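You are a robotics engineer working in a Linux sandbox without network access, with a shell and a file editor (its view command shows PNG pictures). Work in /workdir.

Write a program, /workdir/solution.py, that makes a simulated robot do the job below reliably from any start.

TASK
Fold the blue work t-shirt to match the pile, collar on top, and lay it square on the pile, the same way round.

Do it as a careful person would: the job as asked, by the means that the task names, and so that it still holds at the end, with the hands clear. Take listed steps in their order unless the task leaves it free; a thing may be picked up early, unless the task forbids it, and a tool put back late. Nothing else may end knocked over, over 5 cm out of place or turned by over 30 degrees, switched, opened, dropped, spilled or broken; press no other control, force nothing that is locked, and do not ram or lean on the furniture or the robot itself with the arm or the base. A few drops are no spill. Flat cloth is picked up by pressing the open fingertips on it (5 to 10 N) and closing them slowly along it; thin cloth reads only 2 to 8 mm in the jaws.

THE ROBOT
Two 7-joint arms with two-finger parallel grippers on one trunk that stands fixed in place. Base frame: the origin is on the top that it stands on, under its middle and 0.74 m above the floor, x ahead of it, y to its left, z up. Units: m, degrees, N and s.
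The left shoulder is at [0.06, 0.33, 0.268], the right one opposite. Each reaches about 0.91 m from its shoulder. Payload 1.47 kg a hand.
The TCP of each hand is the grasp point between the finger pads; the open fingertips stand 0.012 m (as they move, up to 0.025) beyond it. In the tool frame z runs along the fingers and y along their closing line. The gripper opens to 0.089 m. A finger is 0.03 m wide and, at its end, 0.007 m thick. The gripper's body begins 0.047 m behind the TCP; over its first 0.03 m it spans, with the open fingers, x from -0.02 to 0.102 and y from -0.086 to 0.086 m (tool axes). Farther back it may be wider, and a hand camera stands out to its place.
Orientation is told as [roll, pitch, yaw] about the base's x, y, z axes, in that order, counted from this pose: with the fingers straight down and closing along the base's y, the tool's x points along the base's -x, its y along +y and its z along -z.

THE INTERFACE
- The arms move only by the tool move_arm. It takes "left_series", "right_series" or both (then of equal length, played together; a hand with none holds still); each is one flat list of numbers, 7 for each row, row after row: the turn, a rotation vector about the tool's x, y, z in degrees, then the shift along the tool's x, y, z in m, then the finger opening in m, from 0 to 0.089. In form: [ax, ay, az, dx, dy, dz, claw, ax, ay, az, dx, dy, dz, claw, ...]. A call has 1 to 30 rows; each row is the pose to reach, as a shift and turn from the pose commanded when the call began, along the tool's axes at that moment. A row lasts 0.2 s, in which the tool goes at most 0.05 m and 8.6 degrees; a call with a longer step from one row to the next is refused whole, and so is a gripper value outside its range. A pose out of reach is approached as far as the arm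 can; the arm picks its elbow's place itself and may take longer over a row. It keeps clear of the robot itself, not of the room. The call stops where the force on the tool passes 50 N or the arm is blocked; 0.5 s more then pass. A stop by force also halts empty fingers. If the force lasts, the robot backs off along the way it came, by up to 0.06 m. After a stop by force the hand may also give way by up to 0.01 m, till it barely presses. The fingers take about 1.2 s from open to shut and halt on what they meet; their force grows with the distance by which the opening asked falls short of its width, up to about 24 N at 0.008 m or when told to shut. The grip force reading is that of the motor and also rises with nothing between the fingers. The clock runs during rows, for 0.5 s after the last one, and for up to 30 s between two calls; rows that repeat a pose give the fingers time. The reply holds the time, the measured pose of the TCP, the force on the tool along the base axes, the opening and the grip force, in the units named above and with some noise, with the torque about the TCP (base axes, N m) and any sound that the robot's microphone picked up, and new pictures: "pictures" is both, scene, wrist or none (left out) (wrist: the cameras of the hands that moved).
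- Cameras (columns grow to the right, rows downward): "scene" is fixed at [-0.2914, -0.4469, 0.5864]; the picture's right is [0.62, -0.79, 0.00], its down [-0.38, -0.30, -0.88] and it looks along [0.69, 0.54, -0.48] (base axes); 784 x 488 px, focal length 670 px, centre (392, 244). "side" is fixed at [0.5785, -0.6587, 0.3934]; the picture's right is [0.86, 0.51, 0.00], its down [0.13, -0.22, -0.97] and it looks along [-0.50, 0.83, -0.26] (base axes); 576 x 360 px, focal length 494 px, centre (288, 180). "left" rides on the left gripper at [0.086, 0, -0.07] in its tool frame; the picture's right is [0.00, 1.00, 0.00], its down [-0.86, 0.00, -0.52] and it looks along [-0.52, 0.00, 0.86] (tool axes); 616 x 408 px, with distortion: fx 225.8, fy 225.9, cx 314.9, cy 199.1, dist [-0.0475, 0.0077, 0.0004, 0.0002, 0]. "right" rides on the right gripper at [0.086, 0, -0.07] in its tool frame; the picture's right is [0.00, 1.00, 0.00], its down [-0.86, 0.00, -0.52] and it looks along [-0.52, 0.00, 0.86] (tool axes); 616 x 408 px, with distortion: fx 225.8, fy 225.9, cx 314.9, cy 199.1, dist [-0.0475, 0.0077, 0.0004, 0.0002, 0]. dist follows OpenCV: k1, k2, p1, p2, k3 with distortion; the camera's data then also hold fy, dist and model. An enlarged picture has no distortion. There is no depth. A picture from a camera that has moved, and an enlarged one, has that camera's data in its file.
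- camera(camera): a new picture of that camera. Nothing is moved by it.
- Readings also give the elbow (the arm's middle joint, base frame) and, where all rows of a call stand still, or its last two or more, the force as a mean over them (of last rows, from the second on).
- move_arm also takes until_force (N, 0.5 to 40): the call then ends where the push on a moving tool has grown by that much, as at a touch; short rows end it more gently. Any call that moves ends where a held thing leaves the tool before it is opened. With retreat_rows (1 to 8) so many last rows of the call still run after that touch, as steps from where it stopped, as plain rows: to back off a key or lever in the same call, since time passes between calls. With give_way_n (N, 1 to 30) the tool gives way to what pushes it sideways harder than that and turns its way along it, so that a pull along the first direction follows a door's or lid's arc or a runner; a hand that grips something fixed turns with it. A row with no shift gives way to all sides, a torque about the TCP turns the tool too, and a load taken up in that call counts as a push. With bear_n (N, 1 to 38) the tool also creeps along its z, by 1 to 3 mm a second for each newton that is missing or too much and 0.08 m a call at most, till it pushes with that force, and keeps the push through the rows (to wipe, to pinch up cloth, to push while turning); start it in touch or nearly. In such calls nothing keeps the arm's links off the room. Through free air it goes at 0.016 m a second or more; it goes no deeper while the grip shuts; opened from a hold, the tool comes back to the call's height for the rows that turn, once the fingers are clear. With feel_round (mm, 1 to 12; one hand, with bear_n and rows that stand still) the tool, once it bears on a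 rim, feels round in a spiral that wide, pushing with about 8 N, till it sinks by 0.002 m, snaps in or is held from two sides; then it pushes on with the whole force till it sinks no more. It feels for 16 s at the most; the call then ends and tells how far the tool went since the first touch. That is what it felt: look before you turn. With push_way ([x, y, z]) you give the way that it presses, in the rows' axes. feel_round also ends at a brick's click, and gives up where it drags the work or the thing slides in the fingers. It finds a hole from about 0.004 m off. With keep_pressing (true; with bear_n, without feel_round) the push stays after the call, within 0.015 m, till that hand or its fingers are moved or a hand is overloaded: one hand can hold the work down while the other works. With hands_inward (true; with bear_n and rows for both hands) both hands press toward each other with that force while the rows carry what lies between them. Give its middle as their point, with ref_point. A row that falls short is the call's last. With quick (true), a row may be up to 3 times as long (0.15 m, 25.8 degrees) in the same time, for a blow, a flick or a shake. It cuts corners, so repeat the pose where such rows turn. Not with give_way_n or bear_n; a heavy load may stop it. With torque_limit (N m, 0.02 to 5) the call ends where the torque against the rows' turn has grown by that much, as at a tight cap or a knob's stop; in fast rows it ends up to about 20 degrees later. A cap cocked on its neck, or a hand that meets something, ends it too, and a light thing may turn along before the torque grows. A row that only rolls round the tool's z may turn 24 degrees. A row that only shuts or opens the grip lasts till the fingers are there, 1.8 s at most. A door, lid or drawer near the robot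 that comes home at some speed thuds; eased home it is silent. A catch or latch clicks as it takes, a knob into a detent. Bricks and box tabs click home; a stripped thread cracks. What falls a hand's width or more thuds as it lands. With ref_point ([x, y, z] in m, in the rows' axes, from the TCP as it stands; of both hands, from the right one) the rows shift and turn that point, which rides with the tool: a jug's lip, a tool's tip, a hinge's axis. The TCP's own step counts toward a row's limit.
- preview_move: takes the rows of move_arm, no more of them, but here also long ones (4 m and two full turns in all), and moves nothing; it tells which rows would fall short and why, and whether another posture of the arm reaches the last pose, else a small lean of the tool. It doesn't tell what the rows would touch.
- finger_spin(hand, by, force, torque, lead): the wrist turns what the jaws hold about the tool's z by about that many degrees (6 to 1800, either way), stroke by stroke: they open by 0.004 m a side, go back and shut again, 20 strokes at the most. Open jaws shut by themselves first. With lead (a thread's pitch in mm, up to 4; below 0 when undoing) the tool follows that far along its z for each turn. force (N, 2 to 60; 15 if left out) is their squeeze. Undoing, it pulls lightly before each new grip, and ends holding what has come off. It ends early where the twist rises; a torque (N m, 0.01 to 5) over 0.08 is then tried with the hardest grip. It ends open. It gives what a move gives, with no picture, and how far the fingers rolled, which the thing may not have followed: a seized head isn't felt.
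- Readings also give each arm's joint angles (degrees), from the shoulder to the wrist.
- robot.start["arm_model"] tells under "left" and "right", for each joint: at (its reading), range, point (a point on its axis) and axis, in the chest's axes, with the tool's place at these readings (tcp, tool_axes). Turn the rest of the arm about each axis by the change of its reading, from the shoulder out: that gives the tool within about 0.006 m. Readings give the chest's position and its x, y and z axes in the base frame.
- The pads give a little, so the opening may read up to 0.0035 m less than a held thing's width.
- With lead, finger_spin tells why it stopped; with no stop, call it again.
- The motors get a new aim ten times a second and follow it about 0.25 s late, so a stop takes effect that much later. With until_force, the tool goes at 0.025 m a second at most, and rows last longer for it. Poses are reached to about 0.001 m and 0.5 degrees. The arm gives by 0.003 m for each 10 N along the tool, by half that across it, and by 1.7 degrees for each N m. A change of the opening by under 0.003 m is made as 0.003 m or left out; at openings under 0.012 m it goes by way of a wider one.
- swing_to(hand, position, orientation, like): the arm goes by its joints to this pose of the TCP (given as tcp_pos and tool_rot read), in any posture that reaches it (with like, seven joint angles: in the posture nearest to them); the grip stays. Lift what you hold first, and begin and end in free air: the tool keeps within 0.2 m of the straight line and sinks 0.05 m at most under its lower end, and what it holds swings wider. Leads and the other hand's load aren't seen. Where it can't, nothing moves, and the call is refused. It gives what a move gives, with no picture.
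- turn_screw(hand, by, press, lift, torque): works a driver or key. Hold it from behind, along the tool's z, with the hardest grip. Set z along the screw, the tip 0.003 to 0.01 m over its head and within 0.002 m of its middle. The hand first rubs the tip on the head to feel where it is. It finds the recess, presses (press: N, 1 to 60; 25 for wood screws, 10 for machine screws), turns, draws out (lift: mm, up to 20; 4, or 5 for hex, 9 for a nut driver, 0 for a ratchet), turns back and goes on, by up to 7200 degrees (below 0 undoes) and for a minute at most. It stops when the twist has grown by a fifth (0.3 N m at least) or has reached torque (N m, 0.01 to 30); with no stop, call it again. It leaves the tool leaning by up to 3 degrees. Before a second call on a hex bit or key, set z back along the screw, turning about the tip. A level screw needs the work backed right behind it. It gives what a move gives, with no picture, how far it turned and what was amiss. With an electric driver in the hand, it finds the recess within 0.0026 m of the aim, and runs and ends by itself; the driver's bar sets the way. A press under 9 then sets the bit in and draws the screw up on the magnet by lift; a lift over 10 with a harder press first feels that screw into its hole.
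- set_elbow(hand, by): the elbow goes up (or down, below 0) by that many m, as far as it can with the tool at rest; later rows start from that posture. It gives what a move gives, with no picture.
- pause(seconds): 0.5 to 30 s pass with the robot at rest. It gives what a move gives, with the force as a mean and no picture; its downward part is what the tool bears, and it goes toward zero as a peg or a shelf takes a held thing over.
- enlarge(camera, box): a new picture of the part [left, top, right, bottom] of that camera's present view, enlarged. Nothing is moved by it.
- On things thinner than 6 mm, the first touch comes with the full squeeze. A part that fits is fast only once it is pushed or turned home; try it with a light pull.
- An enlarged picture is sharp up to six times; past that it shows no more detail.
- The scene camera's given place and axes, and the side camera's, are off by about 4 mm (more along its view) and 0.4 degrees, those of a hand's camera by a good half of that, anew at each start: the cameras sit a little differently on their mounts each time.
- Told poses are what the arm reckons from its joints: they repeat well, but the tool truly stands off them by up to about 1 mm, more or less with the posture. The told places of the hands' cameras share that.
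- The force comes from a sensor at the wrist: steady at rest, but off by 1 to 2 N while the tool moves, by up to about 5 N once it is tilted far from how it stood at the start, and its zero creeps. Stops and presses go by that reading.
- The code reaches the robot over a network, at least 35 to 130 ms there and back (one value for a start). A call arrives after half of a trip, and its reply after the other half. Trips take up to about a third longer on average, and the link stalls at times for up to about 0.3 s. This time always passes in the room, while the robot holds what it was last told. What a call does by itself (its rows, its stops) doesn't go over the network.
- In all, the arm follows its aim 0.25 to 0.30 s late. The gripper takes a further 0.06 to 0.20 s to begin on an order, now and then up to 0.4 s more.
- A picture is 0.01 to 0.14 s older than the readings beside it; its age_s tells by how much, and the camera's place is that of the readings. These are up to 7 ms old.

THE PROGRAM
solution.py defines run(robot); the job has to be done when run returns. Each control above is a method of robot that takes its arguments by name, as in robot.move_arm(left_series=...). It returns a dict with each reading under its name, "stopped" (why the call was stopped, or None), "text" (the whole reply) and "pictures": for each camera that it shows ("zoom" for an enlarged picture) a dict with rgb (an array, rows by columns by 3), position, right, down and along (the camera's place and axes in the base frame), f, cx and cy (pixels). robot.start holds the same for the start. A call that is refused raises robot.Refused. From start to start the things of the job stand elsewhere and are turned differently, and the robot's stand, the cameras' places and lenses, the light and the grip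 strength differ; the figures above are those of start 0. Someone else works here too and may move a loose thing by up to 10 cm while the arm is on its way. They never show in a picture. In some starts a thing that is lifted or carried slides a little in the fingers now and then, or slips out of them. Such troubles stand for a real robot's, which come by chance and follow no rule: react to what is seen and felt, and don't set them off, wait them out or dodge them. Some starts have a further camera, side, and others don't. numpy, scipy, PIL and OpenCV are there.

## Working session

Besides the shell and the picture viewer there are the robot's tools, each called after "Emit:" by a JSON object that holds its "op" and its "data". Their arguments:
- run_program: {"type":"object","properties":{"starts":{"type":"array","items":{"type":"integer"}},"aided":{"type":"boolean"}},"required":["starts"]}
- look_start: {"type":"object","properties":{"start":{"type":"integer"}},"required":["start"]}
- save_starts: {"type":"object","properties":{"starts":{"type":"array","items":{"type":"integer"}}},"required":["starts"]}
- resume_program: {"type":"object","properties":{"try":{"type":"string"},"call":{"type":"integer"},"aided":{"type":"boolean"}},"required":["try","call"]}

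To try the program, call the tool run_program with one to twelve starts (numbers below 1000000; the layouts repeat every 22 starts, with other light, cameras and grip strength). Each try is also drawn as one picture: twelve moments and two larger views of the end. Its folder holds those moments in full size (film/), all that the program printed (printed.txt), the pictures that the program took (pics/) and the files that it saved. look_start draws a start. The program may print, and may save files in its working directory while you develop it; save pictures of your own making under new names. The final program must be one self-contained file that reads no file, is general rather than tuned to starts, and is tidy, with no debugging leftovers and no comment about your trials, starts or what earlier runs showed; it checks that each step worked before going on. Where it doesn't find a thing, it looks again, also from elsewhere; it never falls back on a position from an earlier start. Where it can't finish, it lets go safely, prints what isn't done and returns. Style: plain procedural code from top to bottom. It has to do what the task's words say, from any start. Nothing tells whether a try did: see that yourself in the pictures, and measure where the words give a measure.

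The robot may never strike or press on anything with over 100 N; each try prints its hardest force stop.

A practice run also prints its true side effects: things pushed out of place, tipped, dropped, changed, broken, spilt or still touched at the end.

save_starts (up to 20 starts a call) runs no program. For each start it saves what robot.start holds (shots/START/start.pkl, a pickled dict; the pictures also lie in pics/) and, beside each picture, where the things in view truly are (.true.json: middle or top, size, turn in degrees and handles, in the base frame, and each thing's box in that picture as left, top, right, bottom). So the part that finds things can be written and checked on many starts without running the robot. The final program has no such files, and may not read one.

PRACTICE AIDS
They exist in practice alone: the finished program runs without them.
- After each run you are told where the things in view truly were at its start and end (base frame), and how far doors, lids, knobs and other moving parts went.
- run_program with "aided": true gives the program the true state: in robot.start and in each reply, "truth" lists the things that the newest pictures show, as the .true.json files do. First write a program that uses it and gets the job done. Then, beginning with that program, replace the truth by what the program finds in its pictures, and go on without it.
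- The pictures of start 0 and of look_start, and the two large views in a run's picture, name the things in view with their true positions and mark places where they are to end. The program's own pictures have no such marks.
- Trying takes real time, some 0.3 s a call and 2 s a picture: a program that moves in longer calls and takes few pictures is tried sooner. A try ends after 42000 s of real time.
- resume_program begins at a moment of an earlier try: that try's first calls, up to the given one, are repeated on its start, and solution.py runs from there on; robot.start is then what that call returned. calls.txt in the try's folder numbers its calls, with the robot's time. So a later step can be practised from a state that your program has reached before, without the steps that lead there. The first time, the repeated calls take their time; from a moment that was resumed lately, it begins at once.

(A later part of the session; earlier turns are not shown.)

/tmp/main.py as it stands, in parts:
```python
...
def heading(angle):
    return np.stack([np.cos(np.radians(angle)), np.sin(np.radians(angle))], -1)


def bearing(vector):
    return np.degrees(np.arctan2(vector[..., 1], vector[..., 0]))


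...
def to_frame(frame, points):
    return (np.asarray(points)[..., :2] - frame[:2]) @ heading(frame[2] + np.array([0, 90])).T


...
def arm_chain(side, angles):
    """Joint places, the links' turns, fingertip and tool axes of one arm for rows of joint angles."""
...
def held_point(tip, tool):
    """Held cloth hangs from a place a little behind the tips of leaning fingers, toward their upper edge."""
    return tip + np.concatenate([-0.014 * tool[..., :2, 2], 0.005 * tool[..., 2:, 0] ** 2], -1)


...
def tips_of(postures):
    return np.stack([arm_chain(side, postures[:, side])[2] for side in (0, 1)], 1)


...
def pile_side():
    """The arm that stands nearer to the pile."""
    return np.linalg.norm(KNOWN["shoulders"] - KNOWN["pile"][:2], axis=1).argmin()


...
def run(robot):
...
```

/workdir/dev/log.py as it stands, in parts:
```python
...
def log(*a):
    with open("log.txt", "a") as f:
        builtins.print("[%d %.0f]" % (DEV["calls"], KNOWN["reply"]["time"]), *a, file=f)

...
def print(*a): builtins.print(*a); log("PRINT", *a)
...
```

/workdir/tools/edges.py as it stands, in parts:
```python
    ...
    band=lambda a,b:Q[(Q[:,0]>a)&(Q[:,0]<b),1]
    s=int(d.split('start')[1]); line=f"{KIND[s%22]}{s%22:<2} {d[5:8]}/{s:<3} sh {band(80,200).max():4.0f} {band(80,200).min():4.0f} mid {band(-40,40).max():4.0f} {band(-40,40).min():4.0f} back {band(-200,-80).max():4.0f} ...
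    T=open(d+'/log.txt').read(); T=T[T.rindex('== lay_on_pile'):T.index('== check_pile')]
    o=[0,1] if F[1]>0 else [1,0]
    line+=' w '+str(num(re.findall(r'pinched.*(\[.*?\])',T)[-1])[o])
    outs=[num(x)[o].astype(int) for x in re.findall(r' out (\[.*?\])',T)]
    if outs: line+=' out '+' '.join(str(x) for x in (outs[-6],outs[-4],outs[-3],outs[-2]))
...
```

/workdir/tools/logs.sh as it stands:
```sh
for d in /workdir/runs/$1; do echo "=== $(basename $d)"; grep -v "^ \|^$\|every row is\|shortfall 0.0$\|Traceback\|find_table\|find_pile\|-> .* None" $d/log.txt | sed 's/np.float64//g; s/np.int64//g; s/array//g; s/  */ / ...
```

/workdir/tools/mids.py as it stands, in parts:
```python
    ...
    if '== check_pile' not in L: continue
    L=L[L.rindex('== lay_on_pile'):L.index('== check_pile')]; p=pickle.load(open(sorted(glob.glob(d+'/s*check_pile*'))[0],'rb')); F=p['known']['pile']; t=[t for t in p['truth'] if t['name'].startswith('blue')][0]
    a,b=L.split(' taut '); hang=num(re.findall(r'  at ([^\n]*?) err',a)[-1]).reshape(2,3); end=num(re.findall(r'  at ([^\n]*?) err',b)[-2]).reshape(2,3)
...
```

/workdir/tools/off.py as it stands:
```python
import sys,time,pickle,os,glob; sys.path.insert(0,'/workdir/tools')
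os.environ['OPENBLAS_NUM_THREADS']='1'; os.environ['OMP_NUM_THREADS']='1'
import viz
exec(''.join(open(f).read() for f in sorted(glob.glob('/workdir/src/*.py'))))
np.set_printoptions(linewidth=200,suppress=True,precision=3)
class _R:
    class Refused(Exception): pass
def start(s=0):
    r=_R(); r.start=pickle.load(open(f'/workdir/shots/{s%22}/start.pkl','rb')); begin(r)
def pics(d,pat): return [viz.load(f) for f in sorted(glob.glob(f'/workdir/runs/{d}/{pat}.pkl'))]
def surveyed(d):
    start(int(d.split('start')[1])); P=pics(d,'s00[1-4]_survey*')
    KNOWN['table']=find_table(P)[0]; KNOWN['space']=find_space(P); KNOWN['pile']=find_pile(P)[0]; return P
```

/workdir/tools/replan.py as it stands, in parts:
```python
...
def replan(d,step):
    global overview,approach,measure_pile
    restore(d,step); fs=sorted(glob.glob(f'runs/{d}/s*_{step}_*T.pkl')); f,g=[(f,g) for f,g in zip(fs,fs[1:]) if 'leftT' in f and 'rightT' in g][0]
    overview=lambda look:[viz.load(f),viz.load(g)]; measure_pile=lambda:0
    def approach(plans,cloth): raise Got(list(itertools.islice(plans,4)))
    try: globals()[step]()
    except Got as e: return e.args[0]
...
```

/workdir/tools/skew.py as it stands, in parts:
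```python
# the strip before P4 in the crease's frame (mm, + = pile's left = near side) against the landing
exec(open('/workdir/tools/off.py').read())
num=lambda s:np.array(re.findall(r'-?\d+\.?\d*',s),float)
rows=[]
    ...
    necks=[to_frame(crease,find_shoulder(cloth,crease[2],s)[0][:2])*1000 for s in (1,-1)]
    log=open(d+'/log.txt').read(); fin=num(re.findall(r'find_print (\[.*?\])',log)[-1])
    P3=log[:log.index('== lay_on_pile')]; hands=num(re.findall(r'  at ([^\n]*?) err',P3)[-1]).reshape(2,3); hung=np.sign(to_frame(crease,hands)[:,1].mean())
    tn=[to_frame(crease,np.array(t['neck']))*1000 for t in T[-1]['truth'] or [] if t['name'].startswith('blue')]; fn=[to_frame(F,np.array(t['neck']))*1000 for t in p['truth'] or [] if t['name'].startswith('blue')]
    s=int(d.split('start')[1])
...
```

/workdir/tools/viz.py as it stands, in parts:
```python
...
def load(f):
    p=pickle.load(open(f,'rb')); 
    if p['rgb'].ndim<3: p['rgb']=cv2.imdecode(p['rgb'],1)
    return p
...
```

Emit:
{"op": "run_program", "data": {"starts": [154,159,160,161,171,186,176,175,182,193,166,173], "aided": true}}

```text
start 154: the program ran to its end; ended at 356 s after 122 calls; force stops 0; side effects: none; picture: runs/039_start154/film.png
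truly, at the start (base frame, m): blue work t-shirt middle [0.246, -0.046, 0.019], its own corners (two of the hem, then the upper outer ends) [[0.33, -0.265, 0.002], [0.164, 0.165, 0.001], [0.09, 0.211, 0.021], [0.361, -0.33, 0.013]], the middle of its top edge [0.156, -0.067, 0.015], 30% lying open
truly, at the end (base frame, m): blue work t-shirt middle [0.193, -0.575, 0.073], its own corners (two of the hem, then the upper outer ends) [[0.039, -0.641, 0.065], [0.052, -0.475, 0.067], [0.077, -0.529, 0.071], [0.12, -0.536, 0.086]], the middle of its top edge [0.016, -0.58, 0.061], 29% lying open
Not done: the shirt does not lie square on the pile; it hangs over by 0.037 m, and its print is 0.010 m and 2 degrees off.

start 159: the program ran to its end; ended at 324 s after 123 calls; force stops 0; side effects: none; picture: runs/039_start159/film.png
truly, at the start (base frame, m): blue work t-shirt middle [0.28, 0.023, 0.019], its own corners (two of the hem, then the upper outer ends) [[0.471, -0.121, 0.002], [0.089, 0.144, 0.002], [0.005, 0.136, 0.01], [0.536, -0.15, 0.01]], the middle of its top edge [0.206, -0.06, 0.002], 31% lying open; folded work t-shirt middle [0.547, -0.457, 0.049], turned 142.0 degrees
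truly, at the end (base frame, m): blue work t-shirt middle [0.553, -0.446, 0.075], its own corners (two of the hem, then the upper outer ends) [[0.507, -0.561, 0.077], [0.41, -0.49, 0.077], [0.471, -0.491, 0.089], [0.492, -0.503, 0.074]], the middle of its top edge [0.449, -0.588, 0.061], 28% lying open

start 160: the program ran to its end; ended at 338 s after 123 calls; force stops 0; side effects: work tee is still touched; picture: runs/039_start160/film.png
truly, at the start (base frame, m): blue work t-shirt middle [0.207, -0.007, 0.019], its own corners (two of the hem, then the upper outer ends) [[0.198, -0.244, 0.002], [0.221, 0.219, 0.001], [0.162, 0.295, 0.017], [0.202, -0.311, 0.015]], the middle of its top edge [0.122, 0.013, 0.03], 30% lying open
truly, at the end (base frame, m): blue work t-shirt middle [0.2, -0.573, 0.074], its own corners (two of the hem, then the upper outer ends) [[0.056, -0.66, 0.065], [0.099, -0.482, 0.068], [0.098, -0.542, 0.066], [0.11, -0.557, 0.08]], the middle of its top edge [0.02, -0.554, 0.061], 30% lying open

start 161: the program ran to its end; ended at 328 s after 125 calls; force stops 0; side effects: none; picture: runs/039_start161/film.png
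truly, at the start (base frame, m): blue work t-shirt middle [0.222, 0.047, 0.019], its own corners (two of the hem, then the upper outer ends) [[0.221, 0.281, 0.002], [0.236, -0.182, 0.002], [0.296, -0.239, 0.013], [0.207, 0.347, 0.017]], the middle of its top edge [0.305, 0.033, 0.038], 30% lying open; folded work t-shirt middle [0.224, 0.579, 0.049], turned -88.0 degrees; folded work t-shirt middle [0.233, 0.577, 0.029], turned -87.0 degrees
truly, at the end (base frame, m): blue work t-shirt middle [0.216, 0.572, 0.075], its own corners (two of the hem, then the upper outer ends) [[0.339, 0.635, 0.07], [0.349, 0.454, 0.066], [0.301, 0.594, 0.087], [0.296, 0.581, 0.066]], the middle of its top edge [0.397, 0.571, 0.061], 27% lying open

start 171: the program ran to its end; ended at 341 s after 125 calls; force stops 0; side effects: none; picture: runs/039_start171/film.png
truly, at the start (base frame, m): blue work t-shirt middle [0.206, 0.053, 0.02], its own corners (two of the hem, then the upper outer ends) [[0.295, 0.269, 0.002], [0.121, -0.157, 0.001], [0.153, -0.241, 0.017], [0.324, 0.34, 0.012]], the middle of its top edge [0.229, 0.014, 0.047], 29% lying open; folded work t-shirt middle [0.251, 0.57, 0.049], turned -85.0 degrees; folded work t-shirt middle [0.26, 0.572, 0.029], turned -84.0 degrees; folded work t-shirt middle [0.265, 0.576, 0.009], turned -87.0 degrees
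truly, at the end (base frame, m): blue work t-shirt middle [0.241, 0.553, 0.075], its own corners (two of the hem, then the upper outer ends) [[0.352, 0.636, 0.068], [0.353, 0.531, 0.074], [0.333, 0.578, 0.071], [0.344, 0.584, 0.084]], the middle of its top edge [0.437, 0.566, 0.061], 29% lying open

start 186: the program ran to its end; ended at 342 s after 123 calls; force stops 0; side effects: none; picture: runs/039_start186/film.png
truly, at the start (base frame, m): blue work t-shirt middle [0.273, -0.003, 0.02], its own corners (two of the hem, then the upper outer ends) [[0.187, -0.225, 0.002], [0.351, 0.211, 0.002], [0.321, 0.3, 0.016], [0.175, -0.293, 0.017]], the middle of its top edge [0.24, 0.03, 0.058], 28% lying open
truly, at the end (base frame, m): blue work t-shirt middle [0.152, -0.561, 0.073], its own corners (two of the hem, then the upper outer ends) [[-0.002, -0.629, 0.069], [0.036, -0.507, 0.068], [0.053, -0.55, 0.071], [0.065, -0.538, 0.083]], the middle of its top edge [-0.036, -0.552, 0.061], 29% lying open

start 176: the program ran to its end; ended at 345 s after 123 calls; force stops 0; side effects: none; picture: runs/039_start176/film.png
truly, at the start (base frame, m): blue work t-shirt middle [0.246, -0.046, 0.019], its own corners (two of the hem, then the upper outer ends) [[0.33, -0.265, 0.002], [0.164, 0.165, 0.001], [0.09, 0.211, 0.021], [0.361, -0.33, 0.013]], the middle of its top edge [0.156, -0.067, 0.015], 30% lying open; folded work t-shirt middle [0.187, -0.591, 0.049], turned 88.0 degrees
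truly, at the end (base frame, m): blue work t-shirt middle [0.196, -0.579, 0.073], its own corners (two of the hem, then the upper outer ends) [[0.05, -0.625, 0.069], [0.054, -0.495, 0.071], [0.088, -0.574, 0.078], [0.107, -0.642, 0.083]], the middle of its top edge [0.023, -0.56, 0.06], 28% lying open
Not done: the shirt does not lie square on the pile; it hangs over by 0.025 m, and its print is 0.013 m and 5 degrees off.

start 175: the program ran to its end; ended at 327 s after 123 calls; force stops 0; side effects: none; picture: runs/039_start175/film.png
truly, at the start (base frame, m): blue work t-shirt middle [0.296, 0.019, 0.019], its own corners (two of the hem, then the upper outer ends) [[0.477, -0.129, 0.002], [0.116, 0.16, 0.002], [0.027, 0.151, 0.016], [0.534, -0.164, 0.017]], the middle of its top edge [0.222, -0.03, 0.035], 29% lying open; folded work t-shirt middle [0.54, -0.445, 0.049], turned 123.0 degrees; folded work t-shirt middle [0.527, -0.443, 0.029], turned 124.0 degrees; folded work t-shirt middle [0.528, -0.452, 0.009], turned 121.0 degrees
truly, at the end (base frame, m): blue work t-shirt middle [0.549, -0.428, 0.074], its own corners (two of the hem, then the upper outer ends) [[0.463, -0.569, 0.066], [0.414, -0.47, 0.064], [0.475, -0.485, 0.078], [0.509, -0.492, 0.086]], the middle of its top edge [0.391, -0.498, 0.061], 28% lying open

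start 182: the program ran to its end; ended at 331 s after 123 calls; force stops 0; side effects: none; picture: runs/039_start182/film.png
truly, at the start (base frame, m): blue work t-shirt middle [0.207, -0.007, 0.019], its own corners (two of the hem, then the upper outer ends) [[0.198, -0.244, 0.002], [0.221, 0.219, 0.001], [0.162, 0.295, 0.017], [0.202, -0.311, 0.015]], the middle of its top edge [0.122, 0.013, 0.03], 30% lying open
truly, at the end (base frame, m): blue work t-shirt middle [0.199, -0.582, 0.075], its own corners (two of the hem, then the upper outer ends) [[0.063, -0.663, 0.07], [0.065, -0.461, 0.064], [0.089, -0.575, 0.079], [0.117, -0.602, 0.067]], the middle of its top edge [0.024, -0.55, 0.061], 28% lying open

start 193: the program ran to its end; ended at 324 s after 125 calls; force stops 0; side effects: none; picture: runs/039_start193/film.png
truly, at the start (base frame, m): blue work t-shirt middle [0.206, 0.053, 0.02], its own corners (two of the hem, then the upper outer ends) [[0.295, 0.269, 0.002], [0.121, -0.157, 0.001], [0.153, -0.241, 0.017], [0.324, 0.34, 0.012]], the middle of its top edge [0.229, 0.014, 0.047], 29% lying open; folded work t-shirt middle [0.251, 0.57, 0.049], turned -85.0 degrees; folded work t-shirt middle [0.26, 0.572, 0.029], turned -84.0 degrees; folded work t-shirt middle [0.265, 0.576, 0.009], turned -87.0 degrees
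truly, at the end (base frame, m): blue work t-shirt middle [0.242, 0.558, 0.074], its own corners (two of the hem, then the upper outer ends) [[0.363, 0.667, 0.067], [0.375, 0.512, 0.074], [0.342, 0.517, 0.071], [0.337, 0.56, 0.078]], the middle of its top edge [0.429, 0.581, 0.061], 30% lying open

start 166: the program ran to its end; ended at 332 s after 126 calls; force stops 0; side effects: none; picture: runs/039_start166/film.png
truly, at the start (base frame, m): blue work t-shirt middle [0.26, 0.023, 0.019], its own corners (two of the hem, then the upper outer ends) [[0.441, -0.123, 0.002], [0.079, 0.161, 0.002], [-0.006, 0.16, 0.012], [0.504, -0.163, 0.016]], the middle of its top edge [0.177, -0.057, 0.005], 30% lying open
truly, at the end (base frame, m): blue work t-shirt middle [0.574, -0.428, 0.072], its own corners (two of the hem, then the upper outer ends) [[0.49, -0.553, 0.067], [0.407, -0.467, 0.063], [0.5, -0.441, 0.072], [0.493, -0.499, 0.079]], the middle of its top edge [0.44, -0.535, 0.061], 28% lying open

start 173: the program ran to its end; ended at 342 s after 123 calls; force stops 0; side effects: none; picture: runs/039_start173/film.png
truly, at the start (base frame, m): blue work t-shirt middle [0.299, 0.019, 0.019], its own corners (two of the hem, then the upper outer ends) [[0.481, -0.129, 0.002], [0.118, 0.157, 0.002], [0.023, 0.153, 0.015], [0.543, -0.165, 0.017]], the middle of its top edge [0.226, -0.053, 0.008], 30% lying open; folded work t-shirt middle [0.563, -0.408, 0.049], turned 139.0 degrees; folded work t-shirt middle [0.557, -0.415, 0.029], turned 140.0 degrees
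truly, at the end (base frame, m): blue work t-shirt middle [0.576, -0.401, 0.072], its own corners (two of the hem, then the upper outer ends) [[0.549, -0.559, 0.073], [0.405, -0.446, 0.063], [0.49, -0.438, 0.073], [0.523, -0.486, 0.072]], the middle of its top edge [0.456, -0.548, 0.061], 30% lying open
```

```bash
cd /workdir && python3 tools/packs.py '039*' 440 1 1 && python3 tools/edges.py '039*' && bash tools/logs.sh '039*' xxxx | grep -E 'start|!!.*short|PRINT|STOP|END' | cut -c1-200
```

```text
A0  039/154 sh  135 -183 mid  134 -167 back  132 -149 len  189 -183 w [8.  7.2] out [10 36] [ 8 70] [ 7 43] [ 1 51] N [167  -2] C [ -9 -15] y [134, -169, 128, -135] top 0.095
A0  039/176 sh  137 -172 mid  135 -166 back  132 -153 len  190 -181 w [6.3 7.9] out [12 36] [ 8 61] [ 6 42] [ 2 51] N [164 -22] C [-10 -11] y [118, -161, 133, -127] top 0.099
A10 039/186 sh  137 -162 mid  135 -162 back  135 -151 len  196 -184 w [7.1 7.5] out [ 9 47] [22 55] [16 39] [ 3 46] N [176 -20] C [-12  -8] y [135, -162, 129, -133] top 0.1
A6  039/160 sh  142 -165 mid  140 -153 back  135 -146 len  189 -180 w [6.5 6.8] out [10 38] [14 54] [ 7 39] [-2 52] N [172  -4] C [-9 -4] y [144, -166, 136, -126] top 0.101
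A6  039/182 sh  135 -162 mid  134 -149 back  136 -133 len  191 -177 w [6.8 6. ] out [10 39] [14 58] [ 7 41] [-3 53] N [170 -12] C [-8  2] y [126, -163, 132, -116] top 0.102
B12 039/166 sh  153 -142 mid  144 -140 back  138 -138 len  176 -191 w [7.2 7.6] out [11 45] [ 5 80] [ 5 48] [-1 44] N [155   0] C [-16  -3] y [149, -136, 130, -134] top 0.096
B19 039/173 sh  161 -147 mid  158 -149 back  145 -144 len  191 -184 w [7.5 7.2] out [ 9 46] [-17  84] [-10  49] [ 0 45] N [175   9] C [-15   3] y [150, -121, 138, -138] top 0.102
B21 039/175 sh  133 -165 mid  131 -157 back  131 -147 len  177 -188 w [7.6 8. ] out [ 8 47] [ 3 64] [ 4 46] [ 0 47] N [156 -34] C [-15  -7] y [122, -165, 130, -123] top 0.101
B5  039/159 sh  146 -157 mid  146 -154 back  140 -142 len  184 -182 w [7.1 6.7] out [10 45] [-3 78] [ 2 48] [ 1 43] N [160   3] C [-16  -2] y [122, -148, 129, -129] top 0.102
C17 039/171 sh  136 -160 mid  133 -160 back  129 -156 len  196 -186 w [6.5 8. ] out [10 44] [-1 79] [ 1 45] [21 30] N [184 -22] C [-13 -19] y [125, -151, 119, -148] top 0.106
C17 039/193 sh  138 -159 mid  136 -159 back  130 -159 len  193 -181 w [7.2 7.5] out [10 44] [-1 80] [ 0 46] [21 30] N [177  -7] C [-11 -14] y [136, -162, 127, -145] top 0.104
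C7  039/161 sh  137 -159 mid  134 -159 back  131 -150 len  192 -179 w [7.2 7.2] out [10 45] [-3 80] [ 2 46] [19 35] N [171 -11] C [-10  -5] y [103, -148, 128, -129] top 0.105
=== 039_start154
[122 356] PRINT Not done: the shirt does not lie square on the pile; it hangs over by .037 m, and its print is .010 m and 2 degrees off.
[122 356] END wall 3538
=== 039_start159
[123 324] END wall 3290
=== 039_start160
[123 338] END wall 3749
=== 039_start161
[125 328] END wall 3421
=== 039_start166
[126 332] END wall 3271
=== 039_start171
[125 341] END wall 3479
=== 039_start173
[123 342] END wall 4012
=== 039_start175
[123 327] END wall 3132
=== 039_start176
[123 345] PRINT Not done: the shirt does not lie square on the pile; it hangs over by .025 m, and its print is .013 m and 5 degrees off.
[123 345] END wall 3474
=== 039_start182
[123 331] END wall 3299
=== 039_start186
[123 342] END wall 3486
=== 039_start193
[125 324] END wall 3130
```

View /workdir/view/a.jpg

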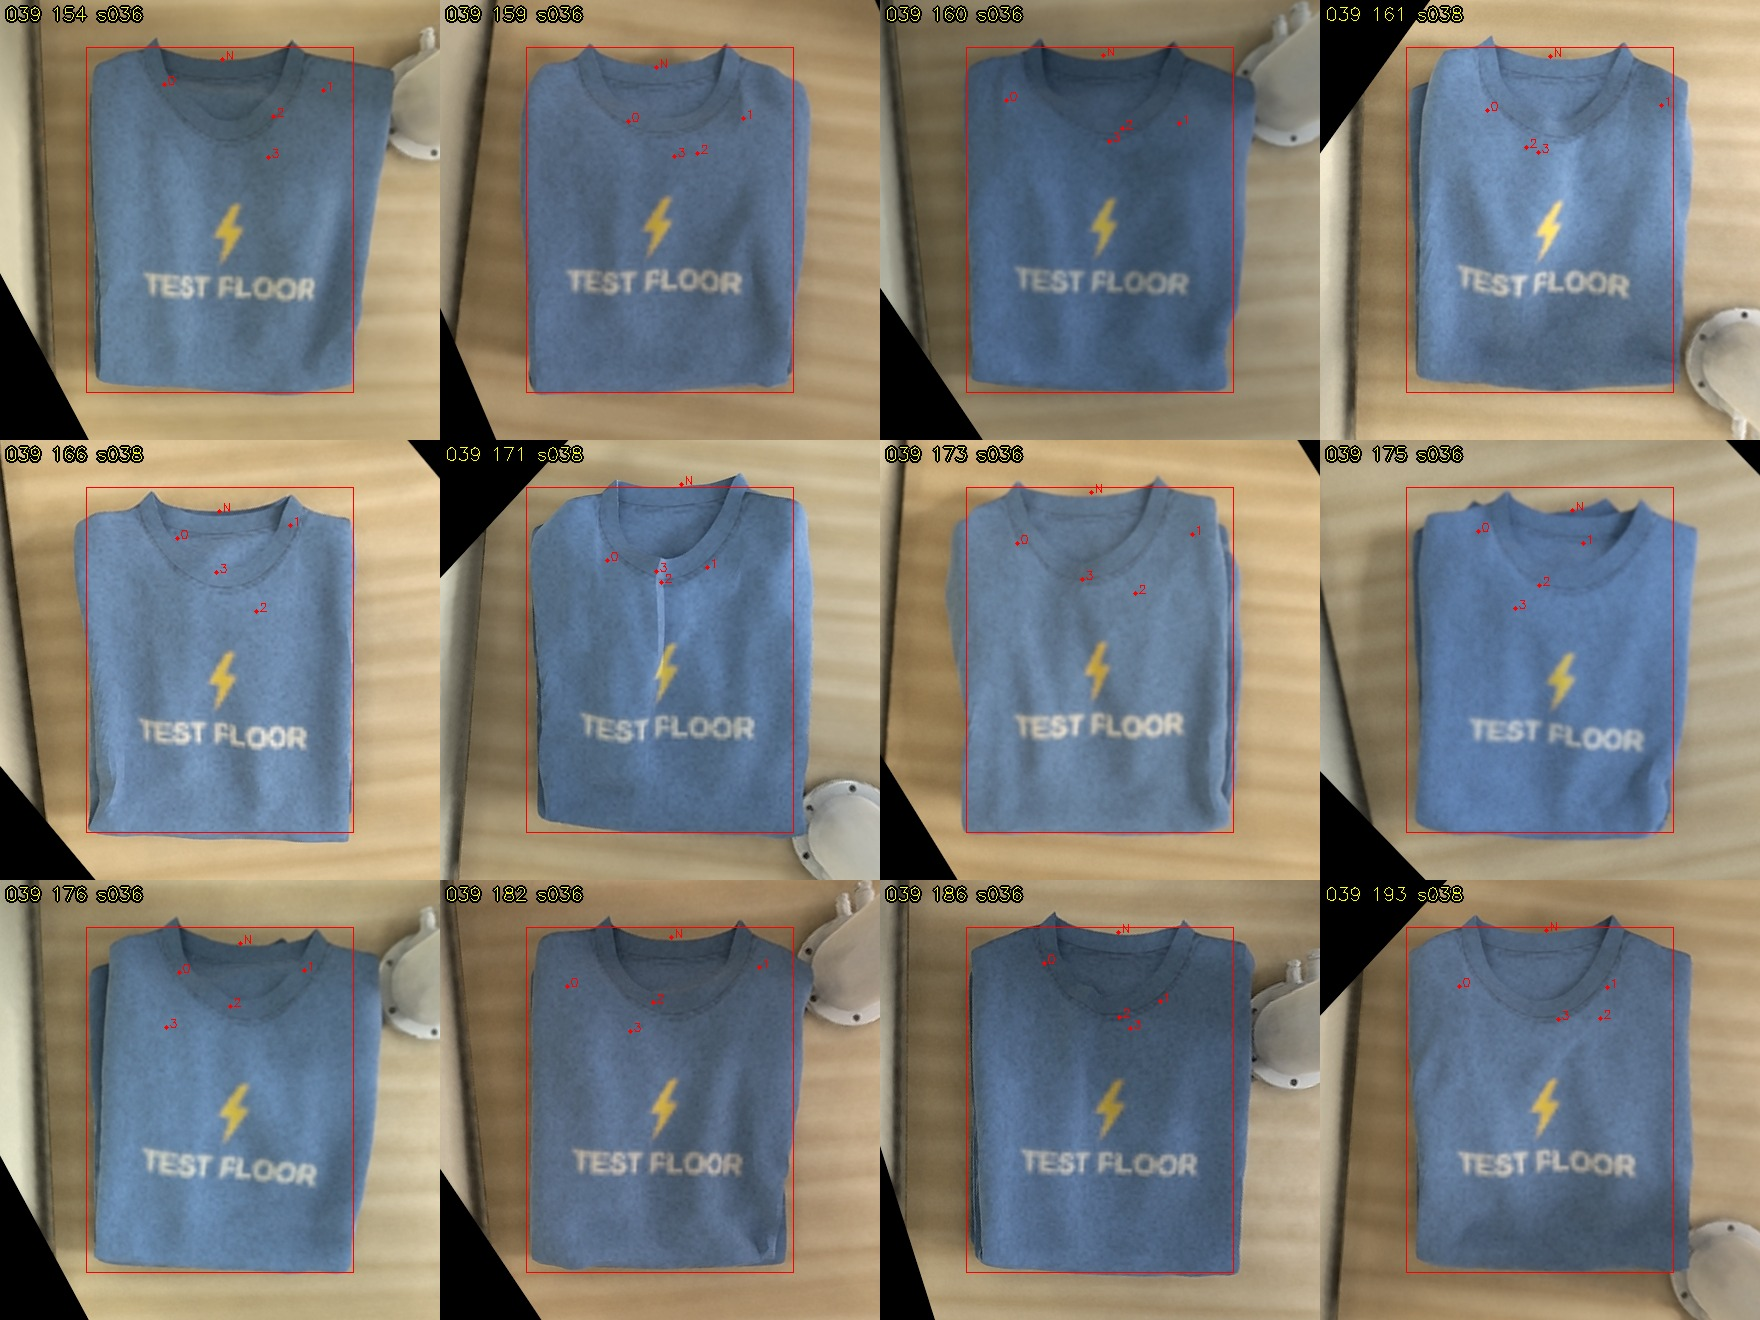

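```bash
cd /workdir && cat > tools/stages.py <<'E'
# true neck and centre (mm, + = near side) at the hang, at z27 and at the end; hands' places there
exec(open('/workdir/tools/off.py').read())
num=lambda s:np.array(re.findall(r'-?\d+\.?\d*',s),float)
KIND={**{k:'A' for k in (0,6,10)},**{k:'B' for k in (1,5,9,11,12,18,19,21)},15:'b',16:'b',**{k:'C' for k in (2,7,17)},**{k:'D' for k in (3,4,8,13,14,20)}}
out=[]
for d in sorted(sum([glob.glob('runs/'+a) for a in sys.argv[1].split(',')],[])):
    T=open(d+'/log.txt').read()
    if '== check_pile' not in T: continue
    T=T[T.rindex('== lay_on_pile'):T.index('== check_pile')]; s=int(d.split('start')[1]); line=f"{KIND[s%22]}{s%22:<2} {d[5:8]}/{s:<3}"
    F=pickle.load(open(sorted(glob.glob(d+'/s*check_pile*'))[0],'rb'))['known']['pile']; o=[0,1] if F[1]>0 else [1,0]
    A=[num(x).reshape(2,3)[o] for x in re.findall(r'  at ([^\n]*?) err',T)]; outs=[num(x)[o].astype(int) for x in re.findall(r' out (\[.*?\])',T)]
    for pat,k in (('lay_on_pile_z4*',-4),('lay_on_pile_z2*',-3),('check_pile*',-2)):
        tt=[t for f in sorted(glob.glob(d+'/s*'+pat)) for t in pickle.load(open(f,'rb'))['truth'] or [] if t['name'].startswith('blue')]
        g=lambda q:int(round(1000*to_frame(F,np.array(q))[1]))
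        line+=' | h %3d %3d dz %3d dl %3d %3d'%(g(A[k][0]),g(A[k][1]),1000*(A[k][0,2]-A[k][1,2]),*(outs[k]-outs[-6]))
        line+=' N %3d C %3d y %3d %4d'%(g(tt[0]['neck']),g(tt[0]['centre']),max(map(g,tt[0]['corners'])),min(map(g,tt[0]['corners']))) if tt else ' '*23
    out.append(line)
print('\n'.join(sorted(out)))
E
python3 tools/stages.py '037*,038*,039*'
```

```text
A0  039/154 | h  50 -67 dz   8 dl  -2  34 N  20 C   4 y 112 -121 | h  61 -77 dz   3 dl  -3   7 N  10 C -10 y 133 -144 | h  61 -76 dz  -8 dl  -9  15 N  -2 C -15 y 134 -169
A0  039/176 | h  48 -67 dz  15 dl  -4  25 N  35 C   9 y 123 -120 | h  59 -77 dz   2 dl  -6   6 N   4 C  -5 y 117 -142 | h  61 -77 dz  -9 dl -10  15 N -22 C -11 y 133 -161
A10 038/164 | h  52 -49 dz -11 dl  11   9 N  20 C  -2 y 130 -118 | h  64 -57 dz -10 dl   4  -7 N   0 C  -5 y 127 -129 | h  66 -57 dz  -9 dl  -7  -1 N  35 C   6 y 137 -132
A10 039/186 | h  52 -49 dz  -9 dl  13   8 N  -7 C  -8 y 120 -114 | h  64 -57 dz -10 dl   7  -8 N -27 C -16 y 123 -139 | h  67 -58 dz -10 dl  -6  -1 N -20 C  -8 y 135 -162
A6  037/138 | h  56 -69 dz  -2 dl   4  16 N  10 C   2 y 114 -126 | h  66 -80 dz  -4 dl  -2   5 N  22 C  -4 y 132 -148 | h  68 -79 dz  -9 dl -10  14 N   9 C  -5 y 143 -160
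A6  039/160 | h  50 -70 dz  11 dl   4  16 N  23 C   7 y 121 -125 | h  60 -81 dz   2 dl  -3   1 N  21 C   2 y 145 -146 | h  64 -78 dz  -9 dl -12  14 N  -4 C  -4 y 144 -166
A6  039/182 | h  49 -70 dz  10 dl   4  19 N -23 C   6 y 112 -103 | h  60 -80 dz   3 dl  -3   2 N   0 C   6 y 141 -129 | h  64 -79 dz  -8 dl -13  14 N -12 C   2 y 132 -163
B11 038/143 | h  57 -46 dz  -6 dl  -5  16 N  24 C   7 y 130 -112 | h  64 -55 dz  -9 dl  -6   0 N  12 C  -2 y 122 -125 | h  66 -57 dz  -8 dl -11  -1 N   7 C  -2 y 131 -142
B12 039/166 | h  53 -48 dz  -4 dl  -6  35 N  15 C   8 y 132 -125 | h  65 -55 dz  -9 dl  -6   3 N   5 C   0 y 144 -125 | h  67 -57 dz -10 dl -12  -1 N   0 C  -3 y 149 -136
B19 039/173 | h  56 -54 dz  -4 dl -26  38 N  28 C  17 y 140 -109 | h  69 -59 dz  -7 dl -19   3 N  27 C   8 y 155 -125 | h  66 -59 dz  -8 dl  -9  -1 N   9 C   3 y 150 -138
B21 038/153 | h  58 -47 dz  -7 dl  -6  19 N   0 C   8 y 136 -117 | h  66 -57 dz  -8 dl  -5  -1 N -19 C  -2 y 130 -141 | h  68 -57 dz -10 dl  -9  -1 N -22 C  -4 y 133 -166
B21 039/175 | h  58 -46 dz  -6 dl  -5  17 N  -1 C   9 y 139 -112 | h  64 -56 dz  -9 dl  -4  -1 N -20 C  -2 y 128 -136 | h  67 -56 dz  -9 dl  -8   0 N -34 C  -7 y 130 -165
B5  038/137 | h  35 -90 dz  13 dl -12  35 N  10 C  -6 y 131 -140 | h  51 -87 dz   3 dl  -7   4 N  13 C  -7 y 116 -140 | h  63 -76 dz  -9 dl  -9  -2 N  -6 C  -4 y 123 -142
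B5  039/159 | h  32 -91 dz  21 dl -13  33 N  32 C   3 y 138 -138 | h  49 -93 dz  11 dl  -8   3 N  26 C  -3 y 145 -139 | h  62 -82 dz  -8 dl  -9  -2 N   3 C  -2 y 129 -148
B9  038/141 | h  60 -48 dz -11 dl -18  14 N  10 C  15 y 156 -123 | h  67 -57 dz  -8 dl -10  -1 N  -1 C   6 y 140 -134 | h  65 -58 dz  -8 dl  -9   0 N -18 C   1 y 143 -149
C17 038/149 | h  40 -87 dz  10 dl -11  36 N  16 C  -6 y 130 -141 | h  57 -91 dz   3 dl -13   0 N   4 C -11 y 128 -150 | h  67 -82 dz -11 dl  -8  -5 N -14 C -14 y 141 -149
C17 039/171 | h  32 -87 dz  25 dl -11  35 N  14 C  -5 y 119 -147 | h  49 -90 dz  11 dl  -9   1 N  15 C -11 y 141 -149 | h  56 -82 dz -10 dl  11 -14 N -22 C -19 y 125 -151
C17 039/193 | h  33 -89 dz  21 dl -11  36 N  17 C  -4 y 135 -148 | h  50 -91 dz   9 dl -10   2 N  22 C  -7 y 139 -144 | h  58 -84 dz -10 dl  11 -14 N  -7 C -14 y 136 -162
C2  038/156 | h  52 -52 dz  -2 dl -12  36 N  12 C   7 y 149 -119 | h  66 -57 dz  -8 dl -10   3 N  17 C   2 y 150 -126 | h  62 -60 dz  -9 dl   4   7 N   0 C  -4 y 148 -142
C7  039/161 | h  48 -72 dz  11 dl -13  35 N  24 C  14 y 128 -116 | h  60 -78 dz   7 dl  -8   1 N  27 C  12 y 133 -126 | h  58 -82 dz -12 dl   9 -10 N -11 C  -5 y 128 -148
D13 037/145 | h  56 -55 dz   7 dl  -5   9 N  -7 C   2 y 121 -126 | h  63 -66 dz   6 dl  -7   1 N -30 C  -7 y 127 -141 | h  64 -66 dz   7 dl -10   6 N -18 C  -5 y 127 -146
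D14 038/146 | h  55 -56 dz   1 dl   1  11 N  16 C   7 y 128 -120 | h  63 -68 dz   6 dl   1  -3 N   5 C   2 y 119 -126 | h  62 -68 dz   8 dl   4   1 N   3 C   2 y 132 -142
D20 038/152 | h  53 -54 dz   6 dl  -5  14 N  25 C   7 y 119 -124 | h  60 -65 dz   4 dl  -1  -3 N  10 C  -3 y 119 -130 | h  59 -66 dz   7 dl  -7   4 N  12 C  -1 y 128 -135
D3  037/135 | h  54 -55 dz   4 dl  -7  15 N  24 C  10 y 146 -118 | h  62 -67 dz   6 dl  -5  -1 N  22 C   4 y 150 -128 | h  61 -67 dz   5 dl   2   0 N  20 C   3 y 151 -140
D4  038/136 | h  55 -54 dz   6 dl  -3  12 N  13 C   6 y 130 -119 | h  61 -65 dz   7 dl  -4  -2 N   8 C  -1 y 126 -126 | h  60 -65 dz   4 dl   0   0 N   2 C  -2 y 136 -145
D8  037/140 | h  54 -54 dz   1 dl  -8  19 N  25 C   8 y 117 -124 | h  64 -66 dz   6 dl  -6  -1 N  16 C   4 y 135 -130 | h  62 -68 dz   6 dl   0  -1 N   8 C   0 y 116 -129
b15 038/169 | h  59 -46 dz  -7 dl -16  17 N  26 C  18 y 160 -117 | h  63 -54 dz -11 dl -11   0 N   6 C   9 y 150 -132 | h  63 -55 dz  -8 dl -11  -1 N   2 C   6 y 152 -143
b16 038/148 | h  56 -45 dz  -3 dl  -1   8 N  25 C   6 y 123 -110 | h  63 -57 dz  -9 dl  -1  -1 N  -1 C  -3 y 124 -142 | h  66 -56 dz  -7 dl  -6   2 N   5 C   1 y 134 -157
```

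```bash
cd /workdir && sed -n 88,108p runs/039_start175/calls.txt | cut -c1-330; wc runs/039_start175/calls.txt; cat tools/replan.py | head -40
```

```text
88 236.4 s swing_to
89 236.5 s camera
90 236.6 s camera
91 268.1 s swing_to
92 272.2 s swing_to
93 276.5 s move_arm
94 276.6 s preview_move
95 276.6 s camera
96 276.7 s camera
97 278.9 s move_arm
98 283.5 s move_arm
99 285.1 s move_arm
100 290.3 s move_arm
101 294.2 s move_arm
102 294.4 s camera
103 294.5 s camera
104 297.7 s move_arm
105 297.8 s camera
106 297.9 s camera
107 302.2 s move_arm
108 303.6 s move_arm
 123  492 2365 runs/039_start175/calls.txt
# redo the planning of one step offline from a run's pictures: replan(run, step) -> plans
__name__='x'
exec(open('/workdir/tools/plantest.py').read())
class Got(Exception): pass
def restore(d,step):
    start(int(d.split('start')[1])); n=re.search(r'\[(\d+) \d+\] == '+step,open(f'runs/{d}/log.txt').read()).group(1)
    k,sp,_=pickle.load(open(f'runs/{d}/known_{n}.pk','rb')); KNOWN.update(k,space=np.float64(sp),retries=0)
    if step=='open_hem': KNOWN['hem']=None
def replan(d,step):
    global overview,approach,measure_pile
    restore(d,step); fs=sorted(glob.glob(f'runs/{d}/s*_{step}_*T.pkl')); f,g=[(f,g) for f,g in zip(fs,fs[1:]) if 'leftT' in f and 'rightT' in g][0]
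    overview=lambda look:[viz.load(f),viz.load(g)]; measure_pile=lambda:0
    def approach(plans,cloth): raise Got(list(itertools.islice(plans,4)))
    try: globals()[step]()
    except Got as e: return e.args[0]
def nearest(q):
    for i in (0,1):
        b=balls_of(i,q[None,i])[0]; D=np.linalg.norm(b[4:,None]-STAND_BALLS[:,:3],axis=-1)-RADII[4:,None]-STAND_BALLS[:,3]; a,c=np.unravel_index(D.argmin(),D.shape)
        E=np.linalg.norm(b[11:,None]-b[:5],axis=-1)-RADII[11:,None]-RADII[:5]; e,f=np.unravel_index(E.argmin(),E.shape)
        print('   ',HANDS[i],q[i].round(),'ball',a+4,b[a+4],'stand',STAND_BALLS[c],'%.3f'%D.min(),'self',e+11,f,'%.3f'%E.min())
```

```bash
cd /workdir && sed -i "s#sorted(glob.glob('/workdir/src/\*.py'))#sorted(glob.glob(os.environ.get('SRC','/workdir/src')+'/*.py'))#" tools/off.py && cat > tools/tilts.py <<'E'
exec(open('tools/replan.py').read())
for s in sys.argv[1:]:
    p=replan(s.replace('/','_start'),'lay_on_pile')[0]; run=p['run']; near=pile_side(); tips=tips_of(run); aims=np.concatenate(list(p['aims'].values())); line=f"{int(s[4:])%22:2} {s} cost {p['cost']:.0f} clash {p['clash']:.1f}"
    for i in (near,1-near):
        _,_,tp,T=arm_chain(i,run[:,i]); o=heading(bearing(aims[:,i,:2]-aims[:,1-i,:2])); out=np.degrees(np.arctan2(-(T[:,:2,2]*o).sum(1),-T[:,2,2]))
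        line+=' | %3d dl '%out[2]+' '.join('%3d'%x for x in (out[[11,12,13,14,15,18]]-out[2]).round())+' roll '+' '.join('%3d'%x for x in np.degrees(np.arcsin(T[[13,15],2,1])))+' err %d'%(1000*np.linalg.norm(held_point(tp,T)-aims[:,i,:3],axis=1)[10:19].max())
    print(line,flush=True)
E
(SRC=/workdir/src_038 python3 tools/tilts.py 038/143 038/141 038/169 038/148 038/156 038/164 038/153 038/137 038/149 037/138 036/111 036/128 > /tmp/o1 2>&1 &) ; python3 tools/tilts.py 039/154 039/176 039/186 039/160 039/166 039/173 039/175 039/159 039/171 039/161 > /tmp/o2 2>&1; sleep 60; cat /tmp/o1 /tmp/o2 | sort -n
```

```text
 0 039/154 cost 41 clash 1.7 |  11 dl -11  -5  -6  -9  -9 -15 roll  -2  -6 err 0 |  35 dl  16  10   7   8   9  15 roll   0   0 err 0
 0 039/176 cost 38 clash 1.3 |  11 dl -12  -6  -8 -10  -9 -14 roll  -2  -6 err 0 |  35 dl  15  10   7   8   9  15 roll   0   0 err 1
 2 038/156 cost 63 clash 0.0 |  10 dl -15 -12  -5   4   5   5 roll   3  12 err 1 |  45 dl  28  14   1  -6  -6   8 roll   0 -21 err 4
 5 039/159 cost 17 clash 0.0 |  10 dl -13 -10  -8  -9 -10 -10 roll   0   0 err 0 |  45 dl  25  12   3  -1  -2  -2 roll   0   0 err 0
 6 039/160 cost 22 clash 0.0 |   9 dl  -9   0  -3  -5  -6 -12 roll  -3  -5 err 0 |  38 dl   7   2   1   3   5  13 roll   1   0 err 0
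 7 039/161 cost 49 clash 0.0 |  10 dl -15 -12  -6   2   6   9 roll  -2 -16 err 1 |  44 dl  28  14   3  -5 -10  -8 roll   0 -10 err 3
 9 038/141 cost 16 clash 0.0 |  10 dl -15 -10 -10 -13 -14  -6 roll   0  -1 err 1 |  41 dl   9   4  -1  -2  -2   1 roll   0   0 err 0
10 038/164 cost 48 clash 0.0 |   9 dl  10  10   5   1  -1  -7 roll -26  -7 err 2 |  46 dl   5  -1  -8  -7  -5  -2 roll  11   0 err 1
10 039/186 cost 41 clash 0.0 |   8 dl  -3   1  -1   0  -2  -9 roll  -2  -6 err 0 |  47 dl  19   9  -6  -6  -5  -4 roll   0   3 err 0
11 038/143 cost 9 clash 0.0 |  10 dl  -6  -5  -7 -10 -11 -11 roll   0   0 err 0 |  43 dl  10   4  -1  -2  -2   0 roll   0   0 err 0
12 039/166 cost 18 clash 0.0 |  10 dl  -2  -2  -5  -9 -10 -11 roll   0   0 err 0 |  45 dl  24  12   2  -1  -2   0 roll   0   0 err 0
15 038/169 cost 11 clash 0.0 |  10 dl -15 -13 -10 -10 -10 -12 roll   0   0 err 0 |  40 dl  13   6   1  -1  -1   1 roll   0   0 err 0
16 038/148 cost 24 clash 0.0 |   9 dl  -1   0  -3  -7  -8 -10 roll  -1   0 err 0 |  45 dl   2  -2  -3  -1   0   0 roll   0   0 err 0
17 039/171 cost 32 clash 0.0 |  10 dl -15 -13  -8   1   8  12 roll  -1 -10 err 0 |  44 dl  26  12   1  -6 -10 -15 roll   0  -4 err 1
19 039/173 cost 45 clash 0.0 |   9 dl   4  10   7   0  -3  -6 roll  -4   0 err 0 |  46 dl  30  26  20  14  11   5 roll   2   2 err 1
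21 039/175 cost 27 clash 0.0 |   8 dl  -6  -5  -6  -9  -9  -9 roll  -1   0 err 0 |  47 dl  11   3  -2  -3  -2  -3 roll   0   0 err 0
```

```bash
cd /workdir && (python3 tools/tilts.py 037/145 038/146 038/152 > /tmp/o3 2>&1 &) ; python3 tools/tilts.py 037/135 038/136 037/140 > /tmp/o2 2>&1; sleep 30; tail -6 /tmp/o1; cat /tmp/o2 /tmp/o3
```

```text
 2 038/156 cost 63 clash 0.0 |  10 dl -15 -12  -5   4   5   5 roll   3  12 err 1 |  45 dl  28  14   1  -6  -6   8 roll   0 -21 err 4
10 038/164 cost 48 clash 0.0 |   9 dl  10  10   5   1  -1  -7 roll -26  -7 err 2 |  46 dl   5  -1  -8  -7  -5  -2 roll  11   0 err 1
21 038/153 cost 26 clash 0.0 |   8 dl  -6  -5  -7  -9  -9  -9 roll  -1   0 err 0 |  47 dl  12   4  -2  -3  -2  -3 roll   0   0 err 0
 5 038/137 cost 17 clash 0.0 |  10 dl -14 -11  -9  -9 -10 -10 roll   0   0 err 0 |  45 dl  26  12   3  -1  -2  -1 roll   0   0 err 0
17 038/149 cost 32 clash 0.0 |  10 dl -16 -15 -10  -1   6  10 roll   1  10 err 0 |  43 dl  28  13   1  -7 -11 -14 roll   0  -5 err 1
 6 037/138 cost 24 clash 0.0 |   8 dl  -9  -2  -3  -7  -7 -13 roll  -3  -7 err 0 |  37 dl  12   8   6   7   8  14 roll   0   0 err 1
 3 037/135 cost 12 clash 0.0 |  20 dl  -8  -7  -5  -2   1   2 roll   2   0 err 0 |  -4 dl   5   0  -2  -2  -1   0 roll   0   0 err 0
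 4 038/136 cost 14 clash 0.0 |  20 dl  -6  -6  -5  -5  -3  -1 roll   1  -1 err 1 |  -1 dl   2  -3  -4  -2  -2   0 roll   0   0 err 0
 8 037/140 cost 13 clash 0.0 |  20 dl  -9  -8  -6  -3   0   1 roll   2   0 err 0 |  -3 dl   7   1  -2  -3  -2  -1 roll   0   0 err 0
13 037/145 cost 14 clash 0.0 |  20 dl  -8  -8  -8  -9  -8 -13 roll   1   0 err 0 |   0 dl   1  -3  -1   1   1   6 roll   0   0 err 0
14 038/146 cost 14 clash 0.0 |  20 dl  -2  -1   0   2   5   0 roll   1   0 err 2 |  -4 dl   3  -1  -2  -1   0   1 roll   0   0 err 0
20 038/152 cost 13 clash 0.0 |  20 dl  -7  -6  -2   3   5 -12 roll   2   0 err 0 |  -1 dl   4  -1  -4  -4  -3   4 roll   0   0 err 0
```

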